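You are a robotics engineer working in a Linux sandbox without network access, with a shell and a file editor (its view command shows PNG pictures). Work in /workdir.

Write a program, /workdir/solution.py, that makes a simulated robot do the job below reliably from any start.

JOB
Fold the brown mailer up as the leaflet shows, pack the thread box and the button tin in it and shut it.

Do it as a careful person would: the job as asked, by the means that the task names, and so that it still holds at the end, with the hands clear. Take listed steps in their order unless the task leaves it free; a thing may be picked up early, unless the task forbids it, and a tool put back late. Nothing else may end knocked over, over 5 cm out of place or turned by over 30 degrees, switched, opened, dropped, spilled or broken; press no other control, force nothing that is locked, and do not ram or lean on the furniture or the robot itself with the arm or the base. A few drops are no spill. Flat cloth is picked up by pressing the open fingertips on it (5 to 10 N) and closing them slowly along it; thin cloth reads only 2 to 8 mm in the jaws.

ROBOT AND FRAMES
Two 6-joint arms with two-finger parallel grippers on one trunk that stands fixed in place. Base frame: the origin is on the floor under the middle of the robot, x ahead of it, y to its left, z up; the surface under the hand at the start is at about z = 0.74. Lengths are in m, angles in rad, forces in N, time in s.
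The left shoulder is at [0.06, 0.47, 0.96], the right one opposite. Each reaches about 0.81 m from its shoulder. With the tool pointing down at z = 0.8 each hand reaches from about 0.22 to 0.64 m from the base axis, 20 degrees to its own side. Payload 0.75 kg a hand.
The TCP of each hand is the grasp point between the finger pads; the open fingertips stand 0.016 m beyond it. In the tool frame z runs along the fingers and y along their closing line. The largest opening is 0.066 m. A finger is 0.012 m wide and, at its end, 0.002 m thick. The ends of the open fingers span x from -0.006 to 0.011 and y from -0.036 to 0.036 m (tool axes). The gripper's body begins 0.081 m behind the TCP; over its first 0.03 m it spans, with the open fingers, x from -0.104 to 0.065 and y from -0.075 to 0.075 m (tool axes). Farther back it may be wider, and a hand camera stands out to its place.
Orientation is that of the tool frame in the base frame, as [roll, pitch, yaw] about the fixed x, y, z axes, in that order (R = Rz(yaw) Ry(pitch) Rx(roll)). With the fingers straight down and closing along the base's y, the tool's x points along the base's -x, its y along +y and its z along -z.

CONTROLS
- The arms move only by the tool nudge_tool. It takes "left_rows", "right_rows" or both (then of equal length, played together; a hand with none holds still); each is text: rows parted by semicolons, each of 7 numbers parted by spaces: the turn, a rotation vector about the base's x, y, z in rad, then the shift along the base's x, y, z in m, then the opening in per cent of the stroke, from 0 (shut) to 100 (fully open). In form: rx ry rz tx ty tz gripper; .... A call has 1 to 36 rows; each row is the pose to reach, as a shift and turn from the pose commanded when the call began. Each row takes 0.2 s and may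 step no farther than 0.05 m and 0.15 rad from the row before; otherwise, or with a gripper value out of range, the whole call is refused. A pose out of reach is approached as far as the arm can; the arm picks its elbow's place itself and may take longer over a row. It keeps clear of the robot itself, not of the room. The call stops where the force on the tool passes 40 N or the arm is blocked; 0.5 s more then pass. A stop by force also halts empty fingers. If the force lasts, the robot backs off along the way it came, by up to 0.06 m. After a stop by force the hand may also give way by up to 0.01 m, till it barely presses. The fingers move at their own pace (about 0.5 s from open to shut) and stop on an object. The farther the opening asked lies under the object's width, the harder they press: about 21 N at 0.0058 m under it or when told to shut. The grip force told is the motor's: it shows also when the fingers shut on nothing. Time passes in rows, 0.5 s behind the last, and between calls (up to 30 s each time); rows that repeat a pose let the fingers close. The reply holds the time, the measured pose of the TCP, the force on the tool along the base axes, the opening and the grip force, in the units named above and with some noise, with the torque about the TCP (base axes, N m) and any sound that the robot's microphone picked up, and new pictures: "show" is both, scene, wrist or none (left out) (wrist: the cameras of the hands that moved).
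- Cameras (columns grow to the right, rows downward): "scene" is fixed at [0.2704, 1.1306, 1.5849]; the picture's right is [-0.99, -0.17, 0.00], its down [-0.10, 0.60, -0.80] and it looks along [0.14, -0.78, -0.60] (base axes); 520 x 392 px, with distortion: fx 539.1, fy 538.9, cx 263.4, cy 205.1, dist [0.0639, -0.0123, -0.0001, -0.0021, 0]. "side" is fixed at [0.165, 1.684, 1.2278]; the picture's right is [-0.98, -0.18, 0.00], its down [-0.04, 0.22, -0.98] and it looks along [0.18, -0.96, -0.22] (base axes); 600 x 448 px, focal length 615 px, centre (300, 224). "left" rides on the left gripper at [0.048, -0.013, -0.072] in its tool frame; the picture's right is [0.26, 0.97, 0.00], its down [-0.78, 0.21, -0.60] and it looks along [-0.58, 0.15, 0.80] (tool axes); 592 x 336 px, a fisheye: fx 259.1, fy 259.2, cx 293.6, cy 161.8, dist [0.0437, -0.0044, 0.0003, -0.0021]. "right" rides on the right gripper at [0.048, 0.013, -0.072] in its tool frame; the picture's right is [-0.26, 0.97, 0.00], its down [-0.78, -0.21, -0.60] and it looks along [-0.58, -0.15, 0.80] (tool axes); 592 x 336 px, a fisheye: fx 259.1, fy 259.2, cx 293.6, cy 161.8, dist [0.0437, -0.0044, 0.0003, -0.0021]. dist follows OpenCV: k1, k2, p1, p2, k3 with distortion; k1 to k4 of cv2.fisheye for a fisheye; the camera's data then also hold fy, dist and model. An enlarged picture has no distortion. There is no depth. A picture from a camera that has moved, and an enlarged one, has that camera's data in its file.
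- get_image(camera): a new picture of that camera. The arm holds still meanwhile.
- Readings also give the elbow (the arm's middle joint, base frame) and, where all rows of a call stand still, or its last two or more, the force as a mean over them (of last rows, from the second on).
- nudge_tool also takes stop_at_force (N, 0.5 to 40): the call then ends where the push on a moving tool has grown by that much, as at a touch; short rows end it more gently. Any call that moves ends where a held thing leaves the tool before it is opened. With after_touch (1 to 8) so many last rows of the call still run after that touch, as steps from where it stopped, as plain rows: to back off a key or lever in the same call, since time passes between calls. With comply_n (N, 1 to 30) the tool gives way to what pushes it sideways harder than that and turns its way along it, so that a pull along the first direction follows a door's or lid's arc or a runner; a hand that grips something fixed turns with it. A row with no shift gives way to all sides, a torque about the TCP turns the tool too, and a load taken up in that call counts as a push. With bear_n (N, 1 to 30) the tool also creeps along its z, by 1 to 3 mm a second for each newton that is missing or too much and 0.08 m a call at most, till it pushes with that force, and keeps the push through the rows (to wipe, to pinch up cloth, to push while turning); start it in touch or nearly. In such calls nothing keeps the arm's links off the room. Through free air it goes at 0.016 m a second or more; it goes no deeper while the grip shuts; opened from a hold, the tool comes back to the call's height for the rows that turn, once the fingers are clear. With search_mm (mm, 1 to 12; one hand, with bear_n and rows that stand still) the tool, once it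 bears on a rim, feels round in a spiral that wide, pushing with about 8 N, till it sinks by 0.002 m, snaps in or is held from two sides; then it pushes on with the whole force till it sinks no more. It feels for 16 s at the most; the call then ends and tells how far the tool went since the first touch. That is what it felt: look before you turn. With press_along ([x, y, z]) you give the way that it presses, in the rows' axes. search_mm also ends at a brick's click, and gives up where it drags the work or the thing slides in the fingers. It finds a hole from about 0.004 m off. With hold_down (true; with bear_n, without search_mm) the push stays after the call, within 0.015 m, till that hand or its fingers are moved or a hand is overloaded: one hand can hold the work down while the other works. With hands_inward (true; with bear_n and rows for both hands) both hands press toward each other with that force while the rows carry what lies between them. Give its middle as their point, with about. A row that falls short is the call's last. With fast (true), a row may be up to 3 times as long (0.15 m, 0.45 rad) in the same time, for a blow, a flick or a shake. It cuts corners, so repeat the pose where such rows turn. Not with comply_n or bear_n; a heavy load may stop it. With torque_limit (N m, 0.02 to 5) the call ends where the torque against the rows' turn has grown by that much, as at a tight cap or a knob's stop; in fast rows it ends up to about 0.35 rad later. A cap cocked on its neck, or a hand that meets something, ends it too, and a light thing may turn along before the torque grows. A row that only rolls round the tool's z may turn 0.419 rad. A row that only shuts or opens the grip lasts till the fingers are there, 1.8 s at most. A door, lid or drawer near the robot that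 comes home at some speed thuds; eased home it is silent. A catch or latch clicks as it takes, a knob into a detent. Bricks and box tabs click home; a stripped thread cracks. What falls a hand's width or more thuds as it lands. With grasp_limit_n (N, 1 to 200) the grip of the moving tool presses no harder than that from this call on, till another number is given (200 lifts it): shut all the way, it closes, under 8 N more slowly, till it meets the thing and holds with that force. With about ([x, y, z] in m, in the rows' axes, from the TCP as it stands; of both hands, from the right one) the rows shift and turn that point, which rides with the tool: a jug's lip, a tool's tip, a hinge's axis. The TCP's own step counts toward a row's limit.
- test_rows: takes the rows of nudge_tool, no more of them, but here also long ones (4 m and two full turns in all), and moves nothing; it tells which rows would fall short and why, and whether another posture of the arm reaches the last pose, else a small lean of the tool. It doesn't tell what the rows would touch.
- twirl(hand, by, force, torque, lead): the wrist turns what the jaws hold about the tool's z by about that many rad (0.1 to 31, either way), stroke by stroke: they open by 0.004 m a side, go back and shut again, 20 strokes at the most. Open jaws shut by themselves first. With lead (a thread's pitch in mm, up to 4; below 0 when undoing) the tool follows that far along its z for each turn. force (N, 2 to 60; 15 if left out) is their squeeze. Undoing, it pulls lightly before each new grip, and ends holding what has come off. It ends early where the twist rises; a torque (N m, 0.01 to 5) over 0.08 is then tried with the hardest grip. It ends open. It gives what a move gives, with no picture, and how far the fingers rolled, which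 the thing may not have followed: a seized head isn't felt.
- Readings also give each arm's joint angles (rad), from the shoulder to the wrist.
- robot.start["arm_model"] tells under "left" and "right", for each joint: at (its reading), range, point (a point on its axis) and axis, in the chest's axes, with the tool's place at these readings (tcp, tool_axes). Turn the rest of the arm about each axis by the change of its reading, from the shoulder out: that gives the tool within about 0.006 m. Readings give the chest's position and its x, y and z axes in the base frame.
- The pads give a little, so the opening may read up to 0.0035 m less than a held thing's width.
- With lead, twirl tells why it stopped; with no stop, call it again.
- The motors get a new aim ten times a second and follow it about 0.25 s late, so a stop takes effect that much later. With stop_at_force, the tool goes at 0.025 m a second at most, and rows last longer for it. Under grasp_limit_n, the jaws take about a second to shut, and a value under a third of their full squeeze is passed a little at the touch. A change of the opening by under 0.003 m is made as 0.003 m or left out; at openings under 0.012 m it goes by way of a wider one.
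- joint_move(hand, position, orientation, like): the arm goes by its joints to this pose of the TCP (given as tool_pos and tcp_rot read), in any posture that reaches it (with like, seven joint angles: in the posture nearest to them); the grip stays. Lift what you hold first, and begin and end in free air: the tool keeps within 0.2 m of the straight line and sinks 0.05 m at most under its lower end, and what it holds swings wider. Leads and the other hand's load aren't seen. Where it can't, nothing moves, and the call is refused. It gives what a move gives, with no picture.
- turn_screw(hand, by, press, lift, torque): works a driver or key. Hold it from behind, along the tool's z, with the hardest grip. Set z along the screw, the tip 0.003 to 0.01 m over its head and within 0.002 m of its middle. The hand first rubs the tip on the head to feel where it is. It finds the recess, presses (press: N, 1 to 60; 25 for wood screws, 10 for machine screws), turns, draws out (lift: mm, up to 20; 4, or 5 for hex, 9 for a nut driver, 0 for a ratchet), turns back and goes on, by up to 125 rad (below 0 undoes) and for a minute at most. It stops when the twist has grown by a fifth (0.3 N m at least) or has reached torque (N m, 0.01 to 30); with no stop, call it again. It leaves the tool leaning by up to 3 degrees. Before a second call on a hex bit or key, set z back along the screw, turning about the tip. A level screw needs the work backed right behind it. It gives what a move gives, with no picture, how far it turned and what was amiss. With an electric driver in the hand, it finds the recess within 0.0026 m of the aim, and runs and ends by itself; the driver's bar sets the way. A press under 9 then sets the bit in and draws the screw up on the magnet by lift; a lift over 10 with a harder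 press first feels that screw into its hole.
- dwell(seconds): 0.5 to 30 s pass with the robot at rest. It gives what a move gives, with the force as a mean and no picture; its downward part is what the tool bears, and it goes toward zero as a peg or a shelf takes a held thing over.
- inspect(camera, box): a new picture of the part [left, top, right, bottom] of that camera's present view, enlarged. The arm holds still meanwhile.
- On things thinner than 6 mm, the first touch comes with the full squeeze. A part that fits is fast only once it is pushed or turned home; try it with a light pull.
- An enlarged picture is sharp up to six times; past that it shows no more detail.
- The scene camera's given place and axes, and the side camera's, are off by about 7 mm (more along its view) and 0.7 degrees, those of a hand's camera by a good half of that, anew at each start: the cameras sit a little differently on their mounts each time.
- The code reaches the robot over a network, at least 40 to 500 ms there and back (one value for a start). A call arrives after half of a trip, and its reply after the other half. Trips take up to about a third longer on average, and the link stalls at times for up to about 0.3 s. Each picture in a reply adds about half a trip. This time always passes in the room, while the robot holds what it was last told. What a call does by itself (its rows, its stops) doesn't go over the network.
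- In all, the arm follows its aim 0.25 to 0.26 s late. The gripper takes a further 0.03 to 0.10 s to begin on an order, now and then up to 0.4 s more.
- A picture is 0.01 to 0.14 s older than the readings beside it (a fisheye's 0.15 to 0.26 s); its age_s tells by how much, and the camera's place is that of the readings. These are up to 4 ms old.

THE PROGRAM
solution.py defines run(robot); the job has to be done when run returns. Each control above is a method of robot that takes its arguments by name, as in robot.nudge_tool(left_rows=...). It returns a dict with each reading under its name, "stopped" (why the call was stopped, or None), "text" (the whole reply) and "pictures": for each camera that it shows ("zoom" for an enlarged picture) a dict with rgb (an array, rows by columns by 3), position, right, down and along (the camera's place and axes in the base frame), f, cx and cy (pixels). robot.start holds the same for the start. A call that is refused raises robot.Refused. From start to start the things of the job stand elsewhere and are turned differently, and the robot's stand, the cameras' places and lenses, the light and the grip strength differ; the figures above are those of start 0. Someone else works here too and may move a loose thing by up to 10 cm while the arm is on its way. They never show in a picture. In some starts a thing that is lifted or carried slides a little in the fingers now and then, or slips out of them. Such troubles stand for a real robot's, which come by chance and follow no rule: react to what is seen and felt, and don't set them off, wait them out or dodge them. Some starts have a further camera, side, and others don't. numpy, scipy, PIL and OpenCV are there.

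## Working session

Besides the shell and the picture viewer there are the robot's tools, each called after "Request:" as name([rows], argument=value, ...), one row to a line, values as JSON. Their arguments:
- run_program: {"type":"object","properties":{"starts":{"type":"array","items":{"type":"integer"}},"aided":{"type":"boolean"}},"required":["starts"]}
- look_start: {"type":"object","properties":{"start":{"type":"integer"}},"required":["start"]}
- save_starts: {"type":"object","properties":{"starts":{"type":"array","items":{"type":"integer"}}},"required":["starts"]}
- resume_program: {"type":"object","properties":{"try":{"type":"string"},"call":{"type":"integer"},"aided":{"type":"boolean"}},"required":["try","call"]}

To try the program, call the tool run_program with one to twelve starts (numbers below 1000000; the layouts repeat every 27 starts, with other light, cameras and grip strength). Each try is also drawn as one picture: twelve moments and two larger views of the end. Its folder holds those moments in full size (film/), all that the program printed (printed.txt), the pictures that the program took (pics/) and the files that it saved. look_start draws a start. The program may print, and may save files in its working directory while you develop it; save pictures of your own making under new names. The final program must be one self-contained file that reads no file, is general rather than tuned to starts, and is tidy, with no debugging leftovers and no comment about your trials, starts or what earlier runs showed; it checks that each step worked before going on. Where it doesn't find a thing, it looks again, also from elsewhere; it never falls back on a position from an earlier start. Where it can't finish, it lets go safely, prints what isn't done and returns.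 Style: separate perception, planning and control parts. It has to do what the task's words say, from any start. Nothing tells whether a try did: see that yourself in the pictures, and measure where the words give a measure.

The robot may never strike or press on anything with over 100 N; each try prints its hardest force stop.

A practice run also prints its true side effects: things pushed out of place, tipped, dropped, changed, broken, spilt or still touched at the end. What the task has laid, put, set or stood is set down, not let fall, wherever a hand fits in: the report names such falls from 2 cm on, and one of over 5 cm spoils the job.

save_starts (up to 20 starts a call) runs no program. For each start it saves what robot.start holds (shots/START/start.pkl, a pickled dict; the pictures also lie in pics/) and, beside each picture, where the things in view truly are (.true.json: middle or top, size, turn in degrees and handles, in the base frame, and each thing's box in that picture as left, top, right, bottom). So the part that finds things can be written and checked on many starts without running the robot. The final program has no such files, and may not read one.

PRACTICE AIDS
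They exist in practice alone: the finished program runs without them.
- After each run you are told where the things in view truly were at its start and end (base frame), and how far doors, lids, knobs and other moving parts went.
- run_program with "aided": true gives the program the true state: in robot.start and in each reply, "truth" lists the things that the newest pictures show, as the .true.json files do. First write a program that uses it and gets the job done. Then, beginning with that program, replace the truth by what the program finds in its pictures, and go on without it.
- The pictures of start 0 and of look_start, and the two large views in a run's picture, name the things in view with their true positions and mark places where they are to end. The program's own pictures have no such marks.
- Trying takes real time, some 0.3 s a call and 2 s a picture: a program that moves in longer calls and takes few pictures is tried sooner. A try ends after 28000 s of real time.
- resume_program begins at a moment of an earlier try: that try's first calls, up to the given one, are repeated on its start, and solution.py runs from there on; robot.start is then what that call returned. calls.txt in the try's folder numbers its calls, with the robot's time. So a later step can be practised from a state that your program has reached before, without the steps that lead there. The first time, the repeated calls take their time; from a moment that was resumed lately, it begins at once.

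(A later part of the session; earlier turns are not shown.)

```bash
cd /workdir; cat src/d_planning.py src/e_control.py
```

```text
# ---------------------------------------------------------------- planning

def survey_poses(hand, mailer):
    """Poses that show the blank to a hand's camera from differing postures."""
    spot = apply(mailer, [0.03, 0.03 * SIDES[hand.side], 0])
    way = spot - hand.kinematics.shoulder
    facing = rot(UP * np.arctan2(way[1], way[0]))
    poses = []
    for back, aside, spin, distance in [(10, 0, 0, 0.14), (35, -20, 60, 0.12), (0, 15, 100, 0.11),
                                        (35, 0, 0, 0.09), (30, 25, -50, 0.12), (5, -20, -100, 0.11)]:
        for more in range(0, 60, 5):
            rotation = facing @ attitude((-back - more, aside), spin)
            tip = pose(rotation, spot - rotation[:, 2] * (distance + more * MM))
            if hand.margin(tip) > 0.1 and tip[2, 3] > TABLE_Z + 0.06:
                poses.append(tip)
                break
    return poses


def drawn_back(tip, distance):
    return shifted(tip, -distance * tip[:3, 2])


def ease(hand, way):
    """How safely a hand can follow straight lines through the poses; below 0 it cannot."""
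    tips = [between(a, b, part) for a, b in zip(way, way[1:]) for part in (0, 0.25, 0.5, 0.75)] + [way[-1]]
    rows = [hand.joints_for(tip) for tip in tips]
    margin = min(hand.kinematics.margin(joints) for joints in rows)
    if margin < 0 or np.abs(np.diff(rows + rows[-1:], axis=0)).max() > 0.7:
        return -1.0
    return min(margin, 10 * min(platform_distance(hand_points(tip, OPENING)) for tip in tips) - 0.01)


def easiest(options, rate, enough=0.15):
    """The first option that rates well enough, else the best."""
    best = (0.0, None)
    for option in options:
        rating = rate(option)
        if rating >= enough:
            return option
        best = max(best, (rating, option), key=lambda pair: pair[0])
    if best[1] is None:
        raise Failure("a place is out of the hand's reach")
    return best[1]


def arm_solid(hand, joints):
    """Points of a hand and its forearm, and their radii."""
    points, axes = hand_points(hand.tip_at(joints), hand.grip * OPENING / 100), hand.kinematics.chain(joints)[1]
    forearm = np.linspace(axes[2], axes[4], 10)
    return np.vstack([points, forearm]), np.r_[np.zeros(len(points)), np.full(len(forearm), 0.04)]


def clearance(hand, joints, mailer, other):
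    """The least distance of an arm from the mailer, the other arm, the platform and low things on the table."""
    (points, radii), (others, other_radii) = arm_solid(hand, joints), arm_solid(other, other.aim)
    gaps, nearest = cKDTree(others).query(points)
    return min((mailer.distance(points) - radii).min(), (gaps - radii - other_radii[nearest]).min(),
               platform_distance(points), points[:, 2].min() - TABLE_Z - 0.02)


def rest_pose(hand):
    side = SIDES[hand.side]
    return pose(attitude(spin=-30 * side), (0.34, 0.33 * side, 0.98))


def plan_travel(hand, tip, mailer, other):
    """Postures through which a hand gets to a pose, by the joints' direct ways, without touching anything."""
    side, here = SIDES[hand.side], hand.goal
    aside = [shifted(end, shift) for shift in ([0, 0, 0.06], [0, 0.08 * side, 0.06], [0, 0.15 * side, 0.12]) for end in (here, tip)]
    pairs = list(zip(aside[::2], aside[1::2]))
    routes = [()] + [(via,) for via in aside] + pairs + [(rest_pose(hand),)] + [(a, rest_pose(hand), b) for a, b in pairs]
    routes = [[hand.joints_for(stop) for stop in (*route, tip)] for route in routes]
    routes = [route for route in routes if min(map(hand.kinematics.margin, route)) > 0]

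    def room(route):
        return min(clearance(hand, joints, mailer, other)
                   for a, b in zip([hand.aim] + route, route) for joints in np.linspace(a, b, int(np.abs(b - a).max() / 0.1) + 3))

    if not routes:
        raise Failure(f"the {hand.side} hand cannot reach {np.round(tip[:3, 3], 2)}")
    at_ends = min(clearance(hand, joints, mailer, other) for joints in (hand.aim, routes[0][-1]))
    return easiest(routes, lambda route: 1 + room(route), 1 + min(0.015, at_ends - 2 * MM))



EAR_ATTITUDES = {"left back ear": ((-18, 47), -180), "right back ear": ((-12, -47), 0),
                 "left front ear": ((15, 45), -180), "right front ear": ((12, -47), 210)}
# ---------------------------------------------------------------- control

FRICTION = np.array([3, 13, 11, 6, 8, 8]) * 1e-3  # how far each joint trails its command, rad
STIFFNESS = np.array([45, 265, 227, 10.4, 37, 10.4])  # N m a radian
MOST_TRIM = np.array([0.08, 0.03, 0.03, 0.2, 0.08, 0.08])  # as much as some 10 N at the fingertips need
ROW_TIME = 0.2


def step_length(a, b):
    """The step between two poses, as a part of the longest that a row may take."""
    return max(np.linalg.norm((b - a)[:3, 3]) / 0.048, np.linalg.norm(rotvec(b[:3, :3] @ a[:3, :3].T)) / 0.145)


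def short_steps(commands, steps):
    """The steps (for each hand a pose and a grip), with the too long ones split."""
    out = []
    for step in steps:
        parts = int(max(step_length(commands[hand], step[hand][0]) for hand in step)) + 1
        out += [{hand: (between(commands[hand], goal, (i + 1) / parts), grip) for hand, (goal, grip) in step.items()}
                for i in range(parts)]
        commands = {hand: goal for hand, (goal, _) in step.items()}
    return out


class Hand:
    """One arm. Poses given to it are true poses of the point between the fingertips."""

    def __init__(self, side, start):
        self.side = side
        self.kinematics = Kinematics(start, side)
        self.offsets, self.trim, self.heading = np.zeros(6), np.zeros(6), np.zeros(6)
        self.push, self.pushing_finger = np.zeros(3), 0
        self.read(start)
        self.aim, self.grip = self.joints.copy(), 100.0
        self.told_mount = inverse(self.kinematics.forward(self.joints)) @ Picture(start["pictures"][side]).told
        self.mount = self.seen_mount = self.told_mount
        self.mount_weight = np.diag(1 / MOUNT_SPREAD)
        self.command = self.kinematics.forward(self.joints + self.sag(self.joints))

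    def read(self, reply):
        self.joints = np.array(reply[f"{self.side}_joint angles"])[Kinematics.JOINTS]
        self.width = reply[f"{self.side}_gripper_width"]
        self.force = np.array(reply[f"{self.side}_ft_force"])

    def tip_at(self, joints):
        return self.kinematics.forward(joints + self.offsets) @ pose(position=TIP)

    def joints_for(self, tip):
        joints = self.kinematics.solve(tip @ pose(position=-TIP))
        return None if joints is None else joints - self.offsets

    def margin(self, tip):
        return self.kinematics.margin(self.joints_for(tip))

    @property
    def tip(self):
        return self.tip_at(self.joints)

    @property
    def goal(self):
        return self.tip_at(self.aim)

    @property
    def camera(self):
        return self.kinematics.forward(self.joints + self.offsets) @ self.mount

    def sag(self, joints):
        """What to add to the joints' command against their sagging under the arm's weight."""
        upper, fore = np.sin(joints[1] + self.kinematics.crook), np.sin(joints[1] + joints[2])
        return -np.array([0, 0.012 * upper + 0.009 * fore, 0.007 * fore, 0, 0, 0])

    def strain(self, joints):
        """What to add to the joints' command so that the pushing finger exerts its push."""
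        lever = self.kinematics.forward(joints)[:3, :3] @ (TIP + [0, self.pushing_finger * self.width / 2, 0])
        return self.kinematics.jacobian(joints).T @ np.r_[self.push, np.cross(lever, self.push)] / STIFFNESS

    def command_for(self, joints):
        """Take `joints` as the next aim; the pose to command for it, leading each joint by its friction."""
        self.heading = np.clip(self.heading + (joints - self.aim) / (0.03 if self.push.any() else 0.003), -1, 1)
        self.aim = joints
        return self.kinematics.forward(joints + self.sag(joints) + self.strain(joints) + self.trim + FRICTION * self.heading)

    def rows(self, steps):
        """The text of one call's rows, from pairs of a pose to command and a grip."""
        begin, self.command = self.command, steps[-1][0]
        rows = [(*rotvec(c[:3, :3] @ begin[:3, :3].T), *(c - begin)[:3, 3], grip) for c, grip in steps]
        return ";".join(" ".join(f"{x:.6f}" for x in row) for row in rows)

    def halted(self):
        """A stop has made the measured pose the commanded one."""
        self.aim, self.command = self.joints.copy(), self.kinematics.forward(self.joints)
        self.trim, self.push = np.zeros(6), np.zeros(3)

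    def correct(self, bearing=None, gain=0.8):
        """Trim the command by what the hand misses of its aim, except along the direction it bears on."""
        miss = self.aim - self.joints
        if bearing is not None:
            tip, goal = self.tip, self.goal
            level = self.joints_for(shifted(goal, bearing * (bearing @ (tip - goal)[:3, 3])))
            miss = miss if level is None else level - self.joints
        overshot = (miss * self.heading < 0) & (np.abs(miss) > 0.002)
        self.heading = np.where(overshot, -np.sign(self.heading), self.heading)
        self.trim = np.clip(self.trim + gain * miss * np.where(overshot, 0.5, 1), -MOST_TRIM, MOST_TRIM)

    def row_counts(self, tips, speed):
        counts = []
        for a, b in zip([self.goal, *tips], tips):
            turn = np.linalg.norm(rotvec(b[:3, :3] @ a[:3, :3].T))
            way = max(np.linalg.norm((b - a)[:3, 3]), turn * 0.1)
            counts.append(max(1, int(np.ceil(max(way / (speed * ROW_TIME), turn / 0.1) - 0.01))))
        return counts

    def line(self, tips, speed=0.1):
        """Joint angles, row by row, along straight lines through the poses."""
        rows = [self.joints_for(between(a, b, (k + 1) / count))
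                for a, b, count in zip([self.goal, *tips], tips, self.row_counts(tips, speed)) for k in range(count)]
        if min(self.kinematics.margin(joints) for joints in rows) < 0:
            raise Failure(f"the {self.side} hand cannot reach {np.round(tips[-1][:3, 3], 3)}")
        return rows

    def swing(self, postures):
        """Joint angles, row by row, on the joints' direct ways through the postures."""
        rows = []
        for a, b in zip([self.aim] + postures, postures):
            rates = [self.kinematics.jacobian(joints) @ (b - a) for joints in np.linspace(a, b, 5)]
            count = int(max(max(np.linalg.norm(r[:3]) / 0.033, np.linalg.norm(r[3:]) / 0.11) for r in rates)) + 1
            rows += list(np.linspace(a, b, count + 1)[1:])
        return rows


class Arms:
    """Both arms and the cameras."""

    def __init__(self, robot):
        self.robot = robot
        self.hands = {side: Hand(side, robot.start) for side in SIDES}
        self.left, self.right = self.hands["left"], self.hands["right"]
        self.fixed = {name: np.eye(4) for name in ("scene", "side") if name in robot.start["pictures"]}
        self.reply = None

    def take(self, reply):
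        self.reply = reply
        for hand in self.hands.values():
            hand.read(reply)

    def anchor(self, hand, command=None):
        """Make the commanded pose known by giving it outright."""
        hand.command = hand.command_for(hand.aim) if command is None else command
        like = np.insert(hand.kinematics.solve(hand.command), 2, 0.0)
        self.take(self.robot.joint_move(hand=hand.side, position=hand.command[:3, 3].tolist(), like=like.tolist(),
                                        orientation=Rotation.from_matrix(hand.command[:3, :3]).as_euler("xyz").tolist()))

    def play(self, paths, grips=None, **options):
        """Run rows of joint angles; `paths` maps hands to their rows, `grips` gives a grip for each row."""
        steps = []
        for k in range(max(len(path) for path in paths.values())):
            for hand in paths if grips is not None else ():
                hand.grip = grips[k]
            steps.append({hand: (hand.command_for(path[min(k, len(path) - 1)]), hand.grip) for hand, path in paths.items()})
        while steps:
            steps = short_steps({hand: hand.command for hand in steps[0]}, steps)
            rows = {f"{hand.side}_rows": hand.rows([step[hand] for step in steps[:36]]) for hand in steps[0]}
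            self.take(self.robot.nudge_tool(**rows, **options))
            stopped, done = self.reply["stopped"] or "", 36
            if "left the tool" in stopped:
                done = int(stopped.split("row ")[1].split()[0])
                steps = self.take_up(steps, done)
            elif stopped or "out of reach" in self.reply["text"]:
                for hand in self.hands.values():
                    hand.halted()
                raise Stopped(stopped or "a hand could not follow its way")
            else:
                steps = steps[done:]

    def take_up(self, steps, done):
        """Card that slides between the fingers stops a call and resets both hands' commands: restore
        them, and give the steps that remain."""
        idle = {hand: (hand.command, hand.grip) for hand in self.hands.values() if hand not in steps[0]}
        for hand in idle:
            hand.command = hand.kinematics.forward(hand.joints)
        for hand, (command, _) in steps[done - 1].items():
            self.anchor(hand, command)
        return [{**step, **idle} for step in steps[done:] or steps[-1:]]

    def move(self, hand, *tips, speed=0.1, widths=None, **options):
        """Go along straight lines through the poses, with the fingers `widths` apart at them."""
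        grips = None
        if widths is not None:
            ends = np.cumsum([0, *hand.row_counts(tips, speed)])
            grips = np.interp(np.arange(ends[-1]) + 1, ends, [hand.grip, *(100 * np.array(widths) / OPENING)]).clip(0, 100)
        self.play({hand: hand.line(tips, speed)}, grips, **options)

    def other(self, hand):
        return self.right if hand is self.left else self.left

    def travel(self, hand, tip, mailer):
        """Go to a pose through free air."""
        hand.trim, hand.push = np.zeros(6), np.zeros(3)
        self.play({hand: hand.swing(plan_travel(hand, tip, mailer, self.other(hand)))})

    def set_grip(self, hand, width, **options):
        hand.grip = float(np.clip(100 * width / OPENING, 0, 100))
        self.play({hand: [hand.aim] * 3}, **options)

    def settle(self, hand, tolerance=2 * MM):
        """In free air, trim the command until the hand is where it is aimed."""
        for _ in range(2):
            if np.linalg.norm((hand.tip - hand.goal)[:3, 3]) < tolerance:
                break
            hand.correct()
            self.play({hand: [hand.aim]})

    def press(self, hand, force, finger=0, aside=0):
        """Bear down where the hand stands with about that force, and push with the vector `aside`."""
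        hand.push, hand.pushing_finger = aside - UP * force, finger
        hand.heading = np.clip(hand.strain(hand.aim) / FRICTION, -1, 1)
        self.play({hand: [hand.aim] * 2})

    def look(self, name):
        picture = Picture(self.robot.get_image(camera=name)["pictures"][name])
        if name in self.hands:
            hand = self.hands[name]
            picture.frame = hand.camera
        else:
            picture.frame = picture.told @ self.fixed[name]
        return picture
```

```bash
cd /workdir; cat src/f_job.py
```

```text
# ---------------------------------------------------------------- the job

class Job:
    def __init__(self, robot):
        self.arms = Arms(robot)
        self.mailer = None

    def travel(self, hand, tip):
        self.arms.travel(hand, tip, self.mailer)

    def park(self, hand):
        self.travel(hand, rest_pose(hand))

    def survey(self):
        arms = self.arms
        pictures = [Picture(arms.robot.start["pictures"][name]) for name in ("scene", "left", "right")]
        frame, _ = search_blank(pictures, (0.35, 0.1), 0.25, np.radians(np.arange(-60, 61, 4)))
        for hand, picture in zip(arms.hands.values(), pictures[1:]):
            found = find_mount(picture, hand.mount)
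            hand.seen_mount, hand.mount_weight = found
            hand.mount = hand.seen_mount
            arms.anchor(hand)
        arms.play({hand: hand.swing([hand.joints_for(rest_pose(hand))]) for hand in arms.hands.values()})
        self.mailer = Mailer(frame)
        views = []
        for hand in arms.hands.values():
            for tip in survey_poses(hand, frame):
                self.travel(hand, tip)
                picture = arms.look(hand.side)
                yaw = rotvec(frame[:3, :3])[2]
                near, score = search_blank([picture], frame[:2, 3], 0.05, yaw + np.radians(np.arange(-9, 10, 3)))
                fit = fit_blank(picture, near)
                if fit is not None:
                    views.append((hand.side, hand.joints.copy(), 0, *fit))
            self.park(hand)
        (frame,), misses = calibrate(arms.hands, views, [frame])
        print(frame[:3, 3] * 1000, np.degrees(rotvec(frame[:3, :3])), misses)
        self.mailer = Mailer(frame)
        for name in arms.fixed:
            picture = arms.look(name)
            near, _ = search_blank([picture], frame[:2, 3], 0.04, rotvec(frame[:3, :3])[2] + np.radians([-2, 0, 2]))
            fit = fit_blank(picture, near)
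            if fit is not None:
                arms.fixed[name] = inverse(picture.told) @ frame @ fit[0]

    def locate_blank(self, hand, reach=0.05):
        frame, picture = self.mailer.frame, self.arms.look(hand.side)
        near, _ = search_blank([picture], frame[:2, 3], reach, rotvec(frame[:3, :3])[2] + np.radians(np.arange(-12, 13, 3)))
        seen = picture.frame @ inverse(fit_blank(picture, near)[0])
        self.mailer.frame = flat_pose(*seen[:2, 3], rotvec(seen[:3, :3])[2], frame[2, 3])

    def touch_down(self, hand, holds, force, places=()):
        """Bear on the flat card with the shut fingers, in the easiest of the holds (spot, lean, spin),
        which must also suit the mailer's other `places`."""
        def way(hold, mailer):
            over = mailer.tool((*hold[0], 12), *hold[1:])
            return [shifted(drawn_back(over, 0.04), 0.03 * UP), over, shifted(over, -9 * MM * UP)]

        mailers = [self.mailer, *map(Mailer, places)]
        high, over, down = way(easiest(holds, lambda hold: min(ease(hand, way(hold, m)) for m in mailers)), self.mailer)
        hand.grip = 0.0
        self.travel(hand, high)
        self.arms.move(hand, over)
        self.arms.settle(hand)
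        self.arms.move(hand, down, speed=0.02)
        self.arms.press(hand, force)

    def lift_off(self, *hands):
        for hand in hands:
            hand.push = np.zeros(3)
        ways = {hand: [shifted(hand.goal, 15 * MM * UP), shifted(drawn_back(hand.goal, 0.04), 0.039 * UP)] for hand in hands}
        self.arms.play({hand: hand.line(way[:1], 0.04) for hand, way in ways.items()})
        self.arms.play({hand: hand.line(way[1:]) for hand, way in ways.items()})

    def drag_blank(self, shift):
        """Slide the flat blank along the table under a fingertip."""
        arms, hand, mailer = self.arms, self.arms.left, self.mailer
        holds = [((35, v), lean, 0) for v in (0, 40) for lean in ((0, 0), (10, 0), (0, 15))]
        self.touch_down(hand, holds, 10, [shifted(mailer.frame, shift)])
        hand.push += 4.5 * unit(shift)
        arms.move(hand, shifted(hand.goal, shift), speed=0.05)
        mailer.frame = shifted(mailer.frame, shift)
        self.lift_off(hand)

    def raise_flap(self, hand, name, along, span, spin, tilt=(0, 0), angle=45):
        """Raise a flat flap by its edge: one finger closes on the edge, `span` mm from the crease,
        the other bears on the card behind the crease, and the hand turns about that one."""
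        arms, mailer, panel = self.arms, self.mailer, PANELS[name]
        near = int(np.sign(attitude(spin=spin)[:, 1] @ panel.outward))
        corner = 5 * MM * np.sin(np.radians(np.linalg.norm(tilt)))
        edge = panel.pivot + MM * (along * np.abs(panel.axis) + span * panel.outward) + UP * (corner - CARD / 2)

        def tool(finger, spot, turn):
            rotation = rot(panel.axis * np.radians(turn)) @ attitude(tilt, spin)
            return mailer.frame @ pose(rotation, spot) @ pose(position=(0, -finger * hand.width / 2, 0))

        def fingertip(finger):
            return apply(inverse(mailer.frame) @ hand.tip, [0, finger * hand.width / 2, 0])

        hand.grip = 100.0
        self.travel(hand, tool(near, edge + MM * (7 * panel.outward + 50 * UP), -4))
        arms.move(hand, tool(near, edge + MM * (7 * panel.outward + 8 * UP), -4), speed=0.06)
        arms.settle(hand)
        arms.move(hand, tool(near, edge + MM * (7 * panel.outward - 2 * UP), -4), speed=0.02)
        lean, inward = -2.4, -2.5 * mailer.frame[:3, :3] @ panel.outward
        spot = edge + (7 * MM - OPENING) * panel.outward
        spot[2] = fingertip(near)[2] + CARD
        for _ in range(4):
            hand.aim = hand.joints_for(tool(-near, spot, lean))
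            arms.press(hand, 13, -near, inward)
            spot[2] = fingertip(-near)[2]
            step = (spot - fingertip(near))[2]
            if 2.3 * MM < step < 3.3 * MM:
                break
            lean -= np.degrees((2.9 * MM - step) / OPENING)
        arms.set_grip(hand, (span - 6) * MM, grasp_limit_n=5)
        fing(self, hand, 'closed')
        for rock in (0.7, 0):
            arms.play({hand: [hand.joints_for(tool(-near, spot, lean + rock))] * 2})
        arms.move(hand, tool(-near, spot, lean + 8), speed=0.015)
        arms.move(hand, tool(-near, spot, angle), speed=0.025)
        fing(self, hand, 'up'); truth(self)
        held = hand.width > (span - 4.5) * MM
        hand.push = np.zeros(3)
        arms.move(hand, tool(-near, spot + MM * (4 * panel.outward + 15 * UP), angle), speed=0.06)
        hand.grip = 100.0
        arms.move(hand, tool(-near, spot + MM * (12 * panel.outward + 55 * UP), 0))
        return held

    def place_mailer(self, hand, target):
        """Take the front wall by its faces and slide the mailer to a place."""
        arms, mailer = self.arms, self.mailer
        wall = panel_frames(mailer.angles)["front"]

        def way(grasp, frame):
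            v, lean, spin = grasp
            spot = apply(wall, np.array([-92, v, 0]) * MM) / MM
            return [Mailer(frame).tool(spot + rise * UP, lean, spin) for rise in (45, 0)]

        side = SIDES[hand.side]
        grasps = [(35 * side, (0, lean * side), -90 * side) for lean in (0, 15, 30, 40)]
        grasp = easiest(grasps, lambda g: ease(hand, way(g, mailer.frame) + way(g, target)[::-1]))
        hand.grip = 40.0
        self.travel(hand, way(grasp, mailer.frame)[0])
        arms.settle(hand)
        arms.move(hand, way(grasp, mailer.frame)[1], speed=0.06)
        arms.set_grip(hand, 0, grasp_limit_n=10)
        fing(self, hand, 'pinch'); truth(self)
        held = shifted(way(grasp, target)[1], UP * (hand.tip - hand.goal)[2, 3])
        arms.move(hand, held, speed=0.05)
        arms.settle(hand)
        fing(self, hand, 'moved'); truth(self)
        mailer.frame = target
        arms.set_grip(hand, 0.026)
        arms.move(hand, way(grasp, target)[0])


    def fold_ear(self, hand, end):
        """Push an ear round with the shut fingers, far past the right angle at which it is to rest."""
        arms, mailer, side = self.arms, self.mailer, SIDES[hand.side]
        name, sense = f"{hand.side} {end} ear", 1 if end == "back" else -1
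        lean, spin = EAR_ATTITUDES[name]

        def beside(angle, radius=35, gap=3):
            ear = panel_frames({**mailer.angles, name: angle})[name]
            return mailer.tool(apply(ear, np.array([sense * 73.5, side * (84.8 + radius), -gap]) * MM) / MM, lean, spin)

        hand.grip = 0.0
        self.travel(hand, beside(0, 75, 25))
        arms.move(hand, beside(0, 40, 22))
        arms.settle(hand)
        arms.move(hand, *map(beside, range(0, 91, 30)), speed=0.06)
        fing(self, hand, 90); snap(self, ('side',))
        arms.move(hand, *map(beside, (120, 145, 172)), speed=0.06)
        fing(self, hand, 172); snap(self)
        arms.robot.dwell(seconds=2)
        arms.move(hand, beside(145), beside(115), beside(85), beside(75, 38, 10))
        arms.move(hand, drawn_back(hand.goal, 0.06))
        mailer.angles[name] = 90

    def pinch_front(self, hand, lean):
        """Take the front wall by its faces, set it upright and bear down on it."""
        arms, mailer, side = self.arms, self.mailer, SIDES[hand.side]

        def grasp(angle, rise=0):
            wall = Mailer(mailer.frame @ panel_frames({"front": angle})["front"] @ inverse(panel_frames({"front": 90})["front"]))
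            return wall.tool((-51.5, 28 * side, 42 + rise), (0, lean * side), -90 * side)

        hand.grip = 50.0
        self.travel(hand, grasp(mailer.angles["front"], 40))
        arms.settle(hand)
        arms.move(hand, grasp(mailer.angles["front"]), speed=0.06)
        arms.set_grip(hand, 0, grasp_limit_n=15)
        arms.move(hand, grasp(90), speed=0.03)
        arms.press(hand, 10)
        mailer.angles["front"] = 90

    def let_go(self, hand, width=0.026, rise=0.045):
        hand.push = np.zeros(3)
        self.arms.play({hand: [hand.aim]})
        self.arms.set_grip(hand, width)
        self.arms.move(hand, shifted(hand.goal, rise * UP))

    def slide_mailer(self, hand, target):
        """Slide the mailer to a place by the wall that the hand pinches."""
        arms, mailer = self.arms, self.mailer
        hand.push = np.zeros(3)
        arms.move(hand, target @ inverse(mailer.frame) @ hand.goal, speed=0.06)
        arms.settle(hand)
        arms.press(hand, 10)
        mailer.frame = target

    def raise_side(self, hand, roll):
        """Slip one open finger under a side, which the other hand lifts off the table for it, and swing it upright."""
        arms, mailer, side = self.arms, self.mailer, SIDES[hand.side]
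        holder = arms.other(hand)

        def finger(radius, angle):
            spot = (-12, side * (88.2 + radius * np.cos(np.radians(angle))), radius * np.sin(np.radians(angle)))
            return mailer.tool(spot, (0, 42 * side), 0, 33.3 * side)

        hand.grip = 100.0
        self.travel(hand, finger(150, 12))
        held, holder.push = holder.goal, np.zeros(3)
        lifted = turn_about(held[:3, 3], mailer.frame[:3, 0] * side * np.radians(roll)) @ held
        arms.move(holder, shifted(lifted, 12 * MM * UP), speed=0.03)
        fing(self, holder, 'lift'); snap(self, ('scene',), .25)
        arms.move(hand, finger(138, 2), finger(113, 3), speed=0.05)
        arms.move(holder, held, speed=0.03)
        arms.press(holder, 10)
        fing(self, hand, 'in'); truth(self)
        arms.move(hand, finger(105, 15), finger(98, 30), finger(95, 50), finger(92, 75), finger(88, 96), speed=0.08)
        fing(self, hand, 'up'); truth(self)
        arms.robot.dwell(seconds=3)
        arms.move(hand, finger(92, 80), finger(110, 55), finger(150, 40))
        mailer.angles.update({f"{hand.side} outer": 48, f"{hand.side} top": 3, f"{hand.side} inner": 5})

    def hold_floor(self, hand):
        """Straddle the hand's own side of the mailer and bear on the floor with the inner finger."""
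        arms, side = self.arms, SIDES[hand.side]
        high, over, down = (self.mailer.tool((-15, 52 * side, z), (0, -3.5 * side), -180 * side, 33.3 * side) for z in (80, 12, 2))
        hand.grip = 100.0
        self.travel(hand, high)
        arms.move(hand, over)
        arms.settle(hand)
        arms.move(hand, down, speed=0.02)
        arms.press(hand, 13, side)

    def roll_side(self, hand):
        """Push a raised side over its ears, straddle it and squeeze its two walls together."""
        arms, mailer, side = self.arms, self.mailer, SIDES[hand.side]

        def finger(v, z, width, spin=0, lean=0):
            return mailer.tool((-12, side * v, z), (-8, lean * side), (spin - 180) * side, side * width / 2)

        def follow(*way, **options):
            arms.move(hand, *(finger(*stop) for stop in way), widths=[stop[2] * MM for stop in way], **options)
            fing(self, hand, way[-1][:2]); truth(self)

        hand.grip = 100.0
        self.travel(hand, finger(200, 72, 66, 20))
        follow((130, 85, 66, 12), (90, 92, 66, 5), (66, 97, 66), (54, 94, 66), speed=0.07)
        follow((44, 78, 64), (42, 61, 56), (45, 45, 47), (54, 31, 38), speed=0.04)
        follow((60, 20, 31), (65, 11, 25, 0, -4), speed=0.03)
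        hand.grip = 0.0
        arms.move(hand, finger(80, 11.5, 9.5, 0, 3), speed=0.012, grasp_limit_n=200)
        fing(self, hand, 'sq'); truth(self)
        mailer.angles.update({f"{hand.side} {panel}": 90 for panel in ("outer", "top", "inner")})

    def latch_side(self, hand):
        """Stroke a rolled side downward under a light grip, which draws its tab into the slot."""
        arms, side = self.arms, SIDES[hand.side]
        high, low = (self.mailer.tool((-10, side * 85, z), (-8, 0), -180 * side) for z in (32, 21))
        hand.push = np.zeros(3)
        arms.set_grip(hand, 0.014)
        arms.move(hand, high, speed=0.05)
        arms.set_grip(hand, 0, grasp_limit_n=14)
        fing(self, hand, 'grip'); truth(self)
        hand.push = -16 * UP
        arms.move(hand, low, speed=0.01)
        fing(self, hand, 'drag'); truth(self)

    def erect_walls(self):
        """Folding the ears leans the front and the back wall outward: nudge them upright again."""
        arms, hand, mailer = self.arms, self.arms.left, self.mailer
        hand.grip = 0.0
        front = [mailer.tool((u, 50, z), (0, 10), -90) for u, z in ((-95, 85), (-95, 42), (-56, 44), (-80, 44), (-80, 85))]
        self.travel(hand, front[0])
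        arms.move(hand, *front[1:3], speed=0.07)
        truth(self)
        arms.move(hand, *front[3:])
        back = [mailer.tool(spot, (lean, 42), 0) for *spot, lean in (
            (25, 150, 135, -10), (25, 112, 112, -10), (86, 112, 108, 0), (80, 160, 135, 5),
            (130, 150, 110, 20), (115, 60, 76, 24), (53, 60, 78, 20), (90, 60, 78, 20), (90, 150, 130, 20))]
        self.travel(hand, back[0])
        arms.move(hand, *back[1:3])
        truth(self)
        arms.move(hand, *back[3:6])
        arms.move(hand, back[6], speed=0.06)
        truth(self)
        arms.move(hand, *back[7:])
        mailer.angles.update({"front": 82, "back": 82, "left wing": 5})
```

```bash
cd /workdir; cat src/c_perception.py; cat dev.py build.py dry.py exp.py exp_back.py
```

```text
# ---------------------------------------------------------------- perception

class Picture:
    """A camera picture with its lens; `frame` is the best known pose of the camera."""

    def __init__(self, data, frame=None):
        self.rgb = cv2.GaussianBlur(np.asarray(data["rgb"], np.float32), (0, 0), 0.6)
        self.told = pose(np.array([data["right"], data["down"], data["along"]], float).T, data["position"])
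        self.told[:3, :3] = Rotation.from_matrix(self.told[:3, :3]).as_matrix()
        self.frame = self.told if frame is None else frame
        self.focal = np.array([data["f"], data.get("fy", data["f"])])
        self.centre = np.array([data["cx"], data["cy"]])
        self.model, self.dist = data.get("model"), data.get("dist")
        self.bright = self.rgb.max(2)
        self.warmth = self.rgb[..., 0] - self.rgb[..., 2]

    def lens(self, points):
        """Pixels of points given in the camera's axes."""
        d = self.dist
        if self.model == "fisheye":
            radius = np.maximum(np.linalg.norm(points[..., :2], axis=-1), 1e-9)
            angle = np.minimum(np.arctan2(radius, points[..., 2]), 1.5)
            a2 = angle ** 2
            xy = points[..., :2] * (angle * (1 + a2 * (d[0] + a2 * (d[1] + a2 * (d[2] + a2 * d[3])))) / radius)[..., None]
        else:
            xy = np.clip(points[..., :2] / np.maximum(points[..., 2:], 1e-3), -1.5, 1.5)
            if d is not None:
                x, y, r2 = xy[..., 0], xy[..., 1], (xy ** 2).sum(-1)
                k = 1 + r2 * (d[0] + r2 * (d[1] + r2 * d[4]))
                xy = np.stack([x * k + 2 * d[2] * x * y + d[3] * (r2 + 2 * x * x),
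                               y * k + d[2] * (r2 + 2 * y * y) + 2 * d[3] * x * y], -1)
        return xy * self.focal + self.centre

    def project(self, points):
        return self.lens(apply(inverse(self.frame), points))

    def shows(self, pixels, border=3):
        height, width = self.bright.shape
        within = (pixels > border).all(-1) & (pixels < np.array([width, height]) - 1 - border).all(-1)
        if self.model == "fisheye":
            within &= np.linalg.norm(pixels - self.centre, axis=-1) < 0.485 * width
        return within


def sample(image, pixels):
    return map_coordinates(image, [pixels[..., 1], pixels[..., 0]], order=1, mode="nearest")


def image_normals(picture, view, points, tangents):
    """Pixels of points on an edge, seen through `view`, and the edge's normals there."""
    pixels = picture.lens(apply(view, points))
    along = unit(picture.lens(apply(view, points + 0.5 * MM * tangents)) - pixels)
    return pixels, np.stack([-along[:, 1], along[:, 0]], 1)


def peak_of(scores, steps):
    """Place and height of each row's highest score."""
    rows, k = np.arange(len(scores)), scores.argmax(1).clip(1, scores.shape[1] - 2)
    before, top, after = scores[rows, k - 1], scores[rows, k], scores[rows, k + 1]
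    part = np.clip(0.5 * (before - after) / np.minimum(before - 2 * top + after, -1e-6), -1, 1)
    return steps[k] + part * (steps[1] - steps[0]), top * (before > 0) * (after > 0)


MOUNT_SPREAD = np.array([0.005] * 3 + [0.004] * 3)


def find_mount(picture, mount):
    """The hand camera's place on the tool, from the open fingers in its picture.
    Returns the place and a square root of its information, or None."""
    points, tangents = finger_border()
    view = inverse(mount)
    pixels, normals = image_normals(picture, view, points, tangents)
    dark = np.minimum(picture.bright, 140)
    shifts = np.stack(np.meshgrid(*[np.arange(-36.0, 37)] * 2), -1).reshape(-1, 1, 2)
    target = pixels.copy()
    for finger in np.split(np.arange(len(points)), 2):
        at, out = pixels[finger] + shifts, 3 * normals[finger]
        target[finger] += shifts[(sample(dark, at + out) - sample(dark, at - out)).sum(1).argmax()]

    def seen(x):
        return picture.lens(apply(inverse(mount @ twist(x)), points))

    fit = least_squares(lambda x: np.r_[(seen(x) - target).ravel() / 4, x / MOUNT_SPREAD],
                        np.zeros(6), x_scale=MOUNT_SPREAD)
    for reach in (6, 3, 2):
        pixels, normals = image_normals(picture, inverse(mount @ twist(fit.x)), points, tangents)
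        steps = np.arange(-reach, reach + 0.1, 0.25)
        line = pixels[:, None] + steps[:, None] * normals[:, None]
        offset, height = peak_of(sample(picture.bright, line + normals[:, None])
                                 - sample(picture.bright, line - normals[:, None]), steps)
        good, target = height > 25, pixels + offset[:, None] * normals
        fit = least_squares(lambda x: np.r_[((seen(x) - target) * normals).sum(1)[good] / 1.2, x / MOUNT_SPREAD],
                            fit.x, x_scale=MOUNT_SPREAD, loss="soft_l1")
    if good.sum() < 55 or np.median(np.abs(fit.fun[:-6])) > 0.6:
        return None
    return mount @ twist(fit.x), np.linalg.cholesky(fit.jac.T @ fit.jac).T


BORDER, BORDER_NORMALS = blank_border()


def card_evidence(picture, points):
    """Near 1 where the picture shows card, near -1 where it shows the table, else 0."""
    pixels = picture.project(points)
    rgb = np.stack([sample(picture.rgb[..., k], pixels) for k in range(3)], -1)
    bright = rgb.max(-1) + 1
    evidence = np.clip(((rgb[..., 0] - rgb[..., 2]) / bright - 0.08) / 0.15, -1, 1)
    return evidence * (bright > 70) * picture.shows(pixels)


def search_blank(pictures, centre, reach, yaws):
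    """Best place of the flat blank on the table near `centre`, and its score up to 1."""
    cell, half = 3 * MM, 0.29
    steps = np.arange(-reach - half, reach + half, cell)
    grid = np.stack([*np.meshgrid(centre[0] + steps, centre[1] + steps, indexing="ij"),
                     np.full((len(steps),) * 2, TABLE_Z + CARD)], -1)
    evidence = np.mean([card_evidence(p, grid) for p in pictures], axis=0).astype(np.float32)
    size, best = int(2 * half / cell), (-1.0, None)
    for yaw in yaws:
        pattern = np.zeros((size, size), np.float32)
        for depth in (-14, -7, 7, 14):
            spots = (BORDER - depth * MM * BORDER_NORMALS) @ rot(UP * yaw).T
            np.add.at(pattern, tuple(np.round((spots[:, :2] + half) / cell).astype(int).T), np.sign(depth))
        scores = cv2.matchTemplate(evidence, pattern, cv2.TM_CCORR) / (4 * len(BORDER))
        i, j = np.unravel_index(scores.argmax(), scores.shape)
        if scores[i, j] > best[0]:
            best = scores[i, j], flat_pose(*grid[i, j, :2] + half, yaw, TABLE_Z + CARD / 2)
    return best[1], best[0]


def fit_blank(picture, mailer):
    """The camera's pose in the mailer's frame, from the flat blank's border.
    Returns the pose and its covariance (as a twist in the camera's axes), or None."""
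    camera = inverse(mailer) @ picture.frame
    tangents = np.cross(BORDER_NORMALS, UP)
    for reach in (14, 9, 5, 3, 2):
        pixels, normals = image_normals(picture, inverse(camera), BORDER, tangents)
        outward = picture.lens(apply(inverse(camera), BORDER + MM * BORDER_NORMALS)) - pixels
        normals *= np.sign((outward * normals).sum(1))[:, None]
        steps = np.arange(-reach, reach + 0.1, 0.5)
        line, n = pixels[:, None] + steps[:, None] * normals[:, None], normals[:, None]
        card_to_table = ((sample(picture.warmth, line - 3 * n) > 25) & (sample(picture.warmth, line + 3 * n) < 12)
                         & (sample(picture.bright, line + 3 * n) > 70))
        offset, height = peak_of((sample(picture.warmth, line - n) - sample(picture.warmth, line + n)) * card_to_table, steps)
        good = (height > 15) & picture.shows(pixels)
        if good.sum() < 50:
            return None
        target = pixels + offset[:, None] * normals

        def misses(x):
            seen = picture.lens(apply(inverse(camera @ twist(x)), BORDER[good]))
            return ((seen - target[good]) * normals[good]).sum(1)

        fit = least_squares(misses, np.zeros(6), loss="cauchy", f_scale=max(0.5, reach / 6), x_scale=[0.1] * 3 + [0.02] * 3)
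        camera = camera @ twist(fit.x)
    if np.median(np.abs(fit.fun)) > 0.6:
        return None
    return camera, np.linalg.inv(fit.jac.T @ fit.jac + 1e-3 * np.eye(6))


def calibrate(hands, views, mailers):
    """Fit the arms' joint offsets, the cameras' mounts and the places of the blank to the
    views, each a tuple (side, joints, index of the blank's place, camera pose, covariance).
    Updates the hands and returns the places and each view's miss."""
    slack = np.diag(np.square([0.003] * 3 + [0.0008] * 3))
    weights = [np.linalg.cholesky(np.linalg.inv(view[4] + slack)).T for view in views]
    sides = list(hands)

    def unpack(x):
        arms = {side: x[12 * i:12 * i + 12] for i, side in enumerate(sides)}
        places = [shifted(m @ twist([0, 0, p[2], p[0], p[1], 0]), UP * (TABLE_Z + CARD / 2 + x[24] - m[2, 3]))
                  for m, p in zip(mailers, x[25:].reshape(-1, 3))]
        return arms, places

    def misses(x):
        arms, places = unpack(x)
        out = []
        for (side, joints, place, camera, _), weight in zip(views, weights):
            hand, arm = hands[side], arms[side]
            model = hand.kinematics.forward(joints + arm[:6]) @ hand.seen_mount @ twist(arm[6:])
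            miss = inverse(places[place] @ camera) @ model
            out.append(weight @ np.r_[rotvec(miss[:3, :3]), miss[:3, 3]])
        for side, arm in arms.items():
            out += [arm[:6] / [0.012, 0.012, 0.012, 0.04, 0.04, 0.04], hands[side].mount_weight @ arm[6:]]
        return np.concatenate(out + [x[24:25] / 0.003, x[25:] / 0.2])

    fit = least_squares(misses, np.zeros(25 + 3 * len(mailers)), loss="soft_l1", f_scale=2.0, x_scale=0.01)
    arms, places = unpack(fit.x)
    for side, arm in arms.items():
        hands[side].offsets, hands[side].mount = arm[:6], hands[side].seen_mount @ twist(arm[6:])
    return places, np.linalg.norm(fit.fun[:6 * len(views)].reshape(-1, 6), axis=1)


# ---- development harness
import pickle, zlib, base64, json
np.set_printoptions(precision=1, suppress=True, linewidth=200)
class Spy:
    def __init__(s, robot, calls=0): s._r=robot; s.start=robot.start; s.Refused=robot.Refused; s.calls=calls; s.log=[]; s.truth={}; s.arms=None; s._t(robot.start)
    def _t(s,r):
        for t in r.get('truth',[]): s.truth[t['name'].replace('brown mailer ','')]=dict(t,call=s.calls)
    def __getattr__(s,n):
        f=getattr(s._r,n)
        def g(**kw):
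            r=f(**kw); s.calls+=1; s._t(r)
            e=dict(call=s.calls,fn=n,kw={k:v for k,v in kw.items() if not k.endswith('rows')},moved=[k[:-5] for k in kw if k.endswith('rows')],r={k:v for k,v in r.items() if k!='pictures'})
            if s.arms: e['hands']={k:dict(aim=h.aim.copy(),cmd=h.command.copy(),heading=h.heading.copy(),trim=h.trim.copy(),offsets=h.offsets.copy(),mount=h.mount.copy(),joints=h.joints.copy()) for k,h in s.arms.hands.items()}
            s.log.append(e)
            if 'text' in r:
                for l in r['text'].split('\n'):
                    if any(w in l for w in('sound','click','thud','heard')): print('  [%d] %s'%(s.calls,l))
            return r
        return g
def dumpobj(o):
    if isinstance(o,(Hand,Kinematics,Arms)) or type(o).__name__ in('Job','Mailer','Good'):
        return ('@',type(o).__name__,{k:dumpobj(v) for k,v in o.__dict__.items() if k not in('robot','reply','left','right')})
    if isinstance(o,dict): return {k:dumpobj(v) for k,v in o.items()}
    if isinstance(o,Picture): return None
    return o
def loadobj(o):
    if isinstance(o,tuple) and len(o)==3 and isinstance(o[0],str) and o[0]=='@':
        x=object.__new__(globals()[o[1]]); x.__dict__.update({k:loadobj(v) for k,v in o[2].items()})
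        if o[1]=='Hand':
            for k,v in dict(push=np.zeros(3),pushing_finger=0).items(): x.__dict__.setdefault(k,v)
        if o[1]=='Arms': x.left,x.right=x.hands['left'],x.hands['right']
        return x
    if isinstance(o,dict): return {k:loadobj(v) for k,v in o.items()}
    return o
def checkpoint(job,name):
    sp=job.arms.robot; pickle.dump((sp.calls,dumpobj(job)),open(f'ck_{name}.pkl','wb')); print('CK',name,sp.calls)
def begin(robot):
    if STATE:
        calls,o=pickle.loads(zlib.decompress(base64.b64decode(STATE))); job=loadobj(o); sp=Spy(robot,calls); job.arms.robot=sp; job.arms.reply=None
    else:
        sp=Spy(robot); job=Job(sp)
    sp.arms=job.arms; return job
def truth(job,cams=('scene',),names=None,tag=''):
    sp=job.arms.robot; c0=sp.calls
    for c in cams: sp.get_image(camera=c)
    out={k:t for k,t in sp.truth.items() if t['call']>c0}
    m=out.get('brown mailer')
    sh=lambda k:''.join(w[0] for w in k.split()).upper() if ' ' in k else k
    print('T[%d]'%sp.calls,tag,(m['centre'],m['yaw']+90,m['tilt']) if m else '',' '.join('%s=%.0f'%(sh(k),t['now']) for k,t in sorted(out.items()) if 'now' in t and (abs(t['now'])>.7 if names is None else k in names)))
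    return out
def rel(job,hand):
    M=inverse(job.mailer.frame); return '%s tip %s goal %s F %s w %.1f'%(hand.side[0],apply(M,hand.tip[:3,3])*1000,apply(M,hand.goal[:3,3])*1000,M[:3,:3]@hand.force,hand.width*1000)
def fing(job,hand,tag=''):
    Mi=inverse(job.mailer.frame); w=hand.width/2+.0003
    f=lambda T:' '.join('(%.0f %.0f %.0f)'%tuple(p) for p in apply(Mi@T,[[0,w,0],[0,-w,0]] if w>.002 else [[0,0,0]])*1000)
    print(' ',hand.side[0],tag,f(hand.tip),'miss (%.0f %.0f %.0f)'%tuple(Mi[:3,:3]@(hand.tip-hand.goal)[:3,3]*1000),'%.0fd'%np.degrees(np.linalg.norm(rotvec(hand.tip[:3,:3].T@hand.goal[:3,:3]))),'w%.1f'%(hand.width*1000),'F(%.0f %.0f %.0f)'%tuple(Mi[:3,:3]@hand.force),end=' ')
def snap(job,cams=('side','scene'),half=.17,at=(0,0,.05),names=None):
    sp=job.arms.robot; c0=sp.calls
    for c in cams:
        p=Picture(START[c]); P=apply(job.mailer.frame,at); px=p.project(P); r=p.focal[0]*half/np.linalg.norm(P-p.frame[:3,3])
        sp.inspect(camera=c,box=[int(px[0]-r),int(px[1]-r*.75),int(px[0]+r),int(px[1]+r*.75)])
    show(job,c0,names)
def show(job,c0,names=None,tag=''):
    sp=job.arms.robot
    out={k:t for k,t in sp.truth.items() if t['call']>c0}
    m=out.get('brown mailer')
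    sh=lambda k:''.join(w[0] for w in k.split()).upper() if ' ' in k else k
    print('T[%d]'%sp.calls,tag,'(%.0f %.0f %.0f y%.0f t%.0f)'%(*np.array(m['centre'])*1000,m['yaw']+90,m['tilt']) if m else '',' '.join('%s=%.0f'%(sh(k),t['now']) for k,t in sorted(out.items()) if 'now' in t and (abs(t['now'])>2 if names is None else sh(k) in names)))
    return out
def truth(job,cams=('side',),names=None,tag=''):
    sp=job.arms.robot; c0=sp.calls
    for c in cams: sp.get_image(camera=c)
    return show(job,c0,names,tag)
def true_frame(job):
    m=job.arms.robot.truth['brown mailer']; job.mailer.frame=flat_pose(*m['centre'][:2],np.radians(m['yaw']+90),job.mailer.frame[2,3])
START={}
def run(robot):
    job=begin(robot)
    START.update({c:dict(d,rgb=np.zeros((4,4,3))) for c,d in CAMS.items()})
    try: experiment(job)
    except Failure as e: print('FAILURE',e)
    finally: checkpoint(job,'end'); pickle.dump(job.arms.robot.log,open('log.pkl','wb'))
import sys,glob,zlib,base64,pickle
# build.py final | build.py exp.py [checkpoint.pkl]
src=''.join(open(f).read() for f in sorted(glob.glob('src/*.py')))
if sys.argv[1]!='final':
    st=''
    if len(sys.argv)>2:
        b=open(sys.argv[2],'rb').read(); st=base64.b64encode(zlib.compress(b)).decode(); print('resume at call',pickle.loads(b)[0])
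    import json; cams={c:json.load(open('start0/pics/000_%s.json'%c)) for c in('scene','side')}
    if len(sys.argv)>2:
        n=sys.argv[2].split('_start')[1].split('/')[0]
        cams.update({c:json.load(open(f)) for c in cams for f in glob.glob('shots/%s/pics/000_%s.json'%(n,c))})
    src+='\nCAMS=%r\nSTATE=%r\n'%(cams,st)+open('dev.py').read()+open(sys.argv[1]).read()
compile(src,'solution.py','exec')
open('solution.py','w').write(src.rstrip()+'\n')
# dry.py exp.py ck.pkl [x y yaw]: kinematic dry run; prints tight joint margins and close approaches
from sim import *
import sys
exec(open(sys.argv[1]).read())
calls,o=pickle.load(open(sys.argv[2],'rb')); job=loadobj(o); A=job.arms
if len(sys.argv)>5: job.mailer.frame=place(*map(float,sys.argv[3:6]))
import inspect as I
class Fake:
    calls=0; Refused=Exception; truth=__import__('collections').defaultdict(lambda:{'now':0})
    def rep(s):
        r={'stopped':None,'text':''}
        for k,h in A.hands.items():
            r[k+'_joint angles']=np.insert(h.aim,2,0); r[k+'_gripper_width']=h.grip*OPENING/100; r[k+'_ft_force']=[0,0,0]; r[k+'_grip_force']=0
        return r
    def __getattr__(s,n): return lambda **kw: s.rep()
A.robot=Fake()
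def nop(*a,**k): pass
snap=truth=true_frame=fing=checkpoint=nop
import load
for n in 'snap truth true_frame fing checkpoint'.split(): setattr(load,n,nop)
play0=Arms.play; T=[0]
def play(self,paths,grips=None,**kw):
    where=[f for f in I.stack()[1:] if f.function not in('move','travel','set_grip','press','settle','park','follow')][0]
    for h,p in paths.items():
        o=self.other(h); m=min(h.kinematics.margin(q) for q in p); T[0]+=.2*len(p)+.8
        sub=p[::max(1,len(p)//6)]+p[-1:]
        g=min(hand_gap((h.side,h.tip_at(q),h.grip*.66),(o.side,o.goal,o.grip*.66)) for q in sub)
        c={}
        for q in sub:
            for k,d in contacts(h.side,h.tip_at(q),h.grip*.66,job.mailer.frame,job.mailer.angles,4).items():
                if k[0][0]!='f' or '-f' in sys.argv: c[k]=min(d,c.get(k,99))
        if m<.15 or g<15 or c: print(where.function,where.lineno,h.side,'margin %.2f gap %.0f'%(m,g),fmt(c))
    play0(self,paths,grips,**kw)
Arms.play=play
try: experiment(job); print('done %.0f s'%T[0])
except Failure as e:
    import traceback; print('FAILURE',e,[(f.name,f.lineno) for f in traceback.extract_tb(e.__traceback__)][1:])
def experiment(job):
    A=job.arms; L,R=A.left,A.right; M=job.mailer
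    job.let_go(R); job.park(R); truth(job); true_frame(job); M.angles.update(front=88,back=88)
    job.pinch_front(L,38); fing(job,L,'pinch'); truth(job); true_frame(job)
    job.raise_side(R,3.5); job.park(R)
    job.slide_mailer(L,flat_pose(.355,.095,0,M.frame[2,3])); fing(job,L,'slid'); truth(job); true_frame(job)
    checkpoint(job,'rup')
    job.roll_side(R); job.latch_side(R)
    job.let_go(R,.026,.06); job.park(R); job.let_go(L); job.park(L); snap(job); true_frame(job)
    checkpoint(job,'box')
def arc(e,a,r,v,off=-1.5):
    a=np.radians(a); return (e*(51.5+r*np.cos(a)-off*np.sin(a)),v,r*np.sin(a)+off*np.cos(a))
def experiment(job):
    A=job.arms; L,R=A.left,A.right; M=job.mailer
    job.lift_off(R); job.touch_down(R,[((-15,-120),(0,-42),88)],13); truth(job); true_frame(job)
    print(job.raise_flap(L,'left wing',172,50,0,(-15,0),42)); truth(job); M.angles['left wing']=20
    checkpoint(job,'wing')
    S=lambda p,sp=0,le=(0,55):M.tool(p,le,sp,33.3)
    job.travel(L,S((152,150,45))); A.move(L,S((152,138,2)),speed=.05); A.settle(L)
    A.move(L,S((150,112,0)),S((146,84,0)),speed=.04); fing(job,L,'in'); truth(job)
    W=lambda a,v,le,sp:S(arc(1,a,93,v,-2.5),sp,le)
    path=[(5,70,(0,55),0),(15,58,(0,55),-5),(30,55,(0,55),-20),(50,55,(0,55),-40),(70,55,(0,55),-60),(85,58,(8,52),-78)]
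    for i,j in ((0,3),(3,6)):
        A.move(L,*[W(*p) for p in path[i:j]],speed=.05); fing(job,L,path[j-1][0]); snap(job,('side',))
    A.robot.dwell(seconds=3)
    A.move(L,*[W(*p) for p in [path[4],path[3],(28,55,(0,55),-25),(28,150,(0,55),-25)]],speed=.1); truth(job)
    A.set_grip(L,0)
    W=lambda a,r,v,le,sp:M.tool(arc(1,a,r,v,-4),le,sp)
    path=[(25,95,150,(20,55),-60),(25,95,50,(20,55),-60),(55,95,50,(20,55),-60),(75,95,50,(25,50),-70),(92,93,50,(28,40),-80),(105,90,50,(25,25),-90),(122,87,50,(15,18),-90),(135,84,50,(8,15),-90),(152,82,50,(0,10),-90)]
    A.move(L,*[W(*p) for p in path],speed=.09); fing(job,L,'end'); snap(job,('side',))
    A.robot.dwell(seconds=8)
    A.move(L,*[W(*p) for p in [(135,84,50,(8,15),-90),(105,85,50,(25,25),-90),(80,85,50,(35,35),-90),(65,85,50,(35,40),-90),(65,85,150,(25,35),-90)]],speed=.12); snap(job)
    M.angles['back']=81
    checkpoint(job,'back')
```

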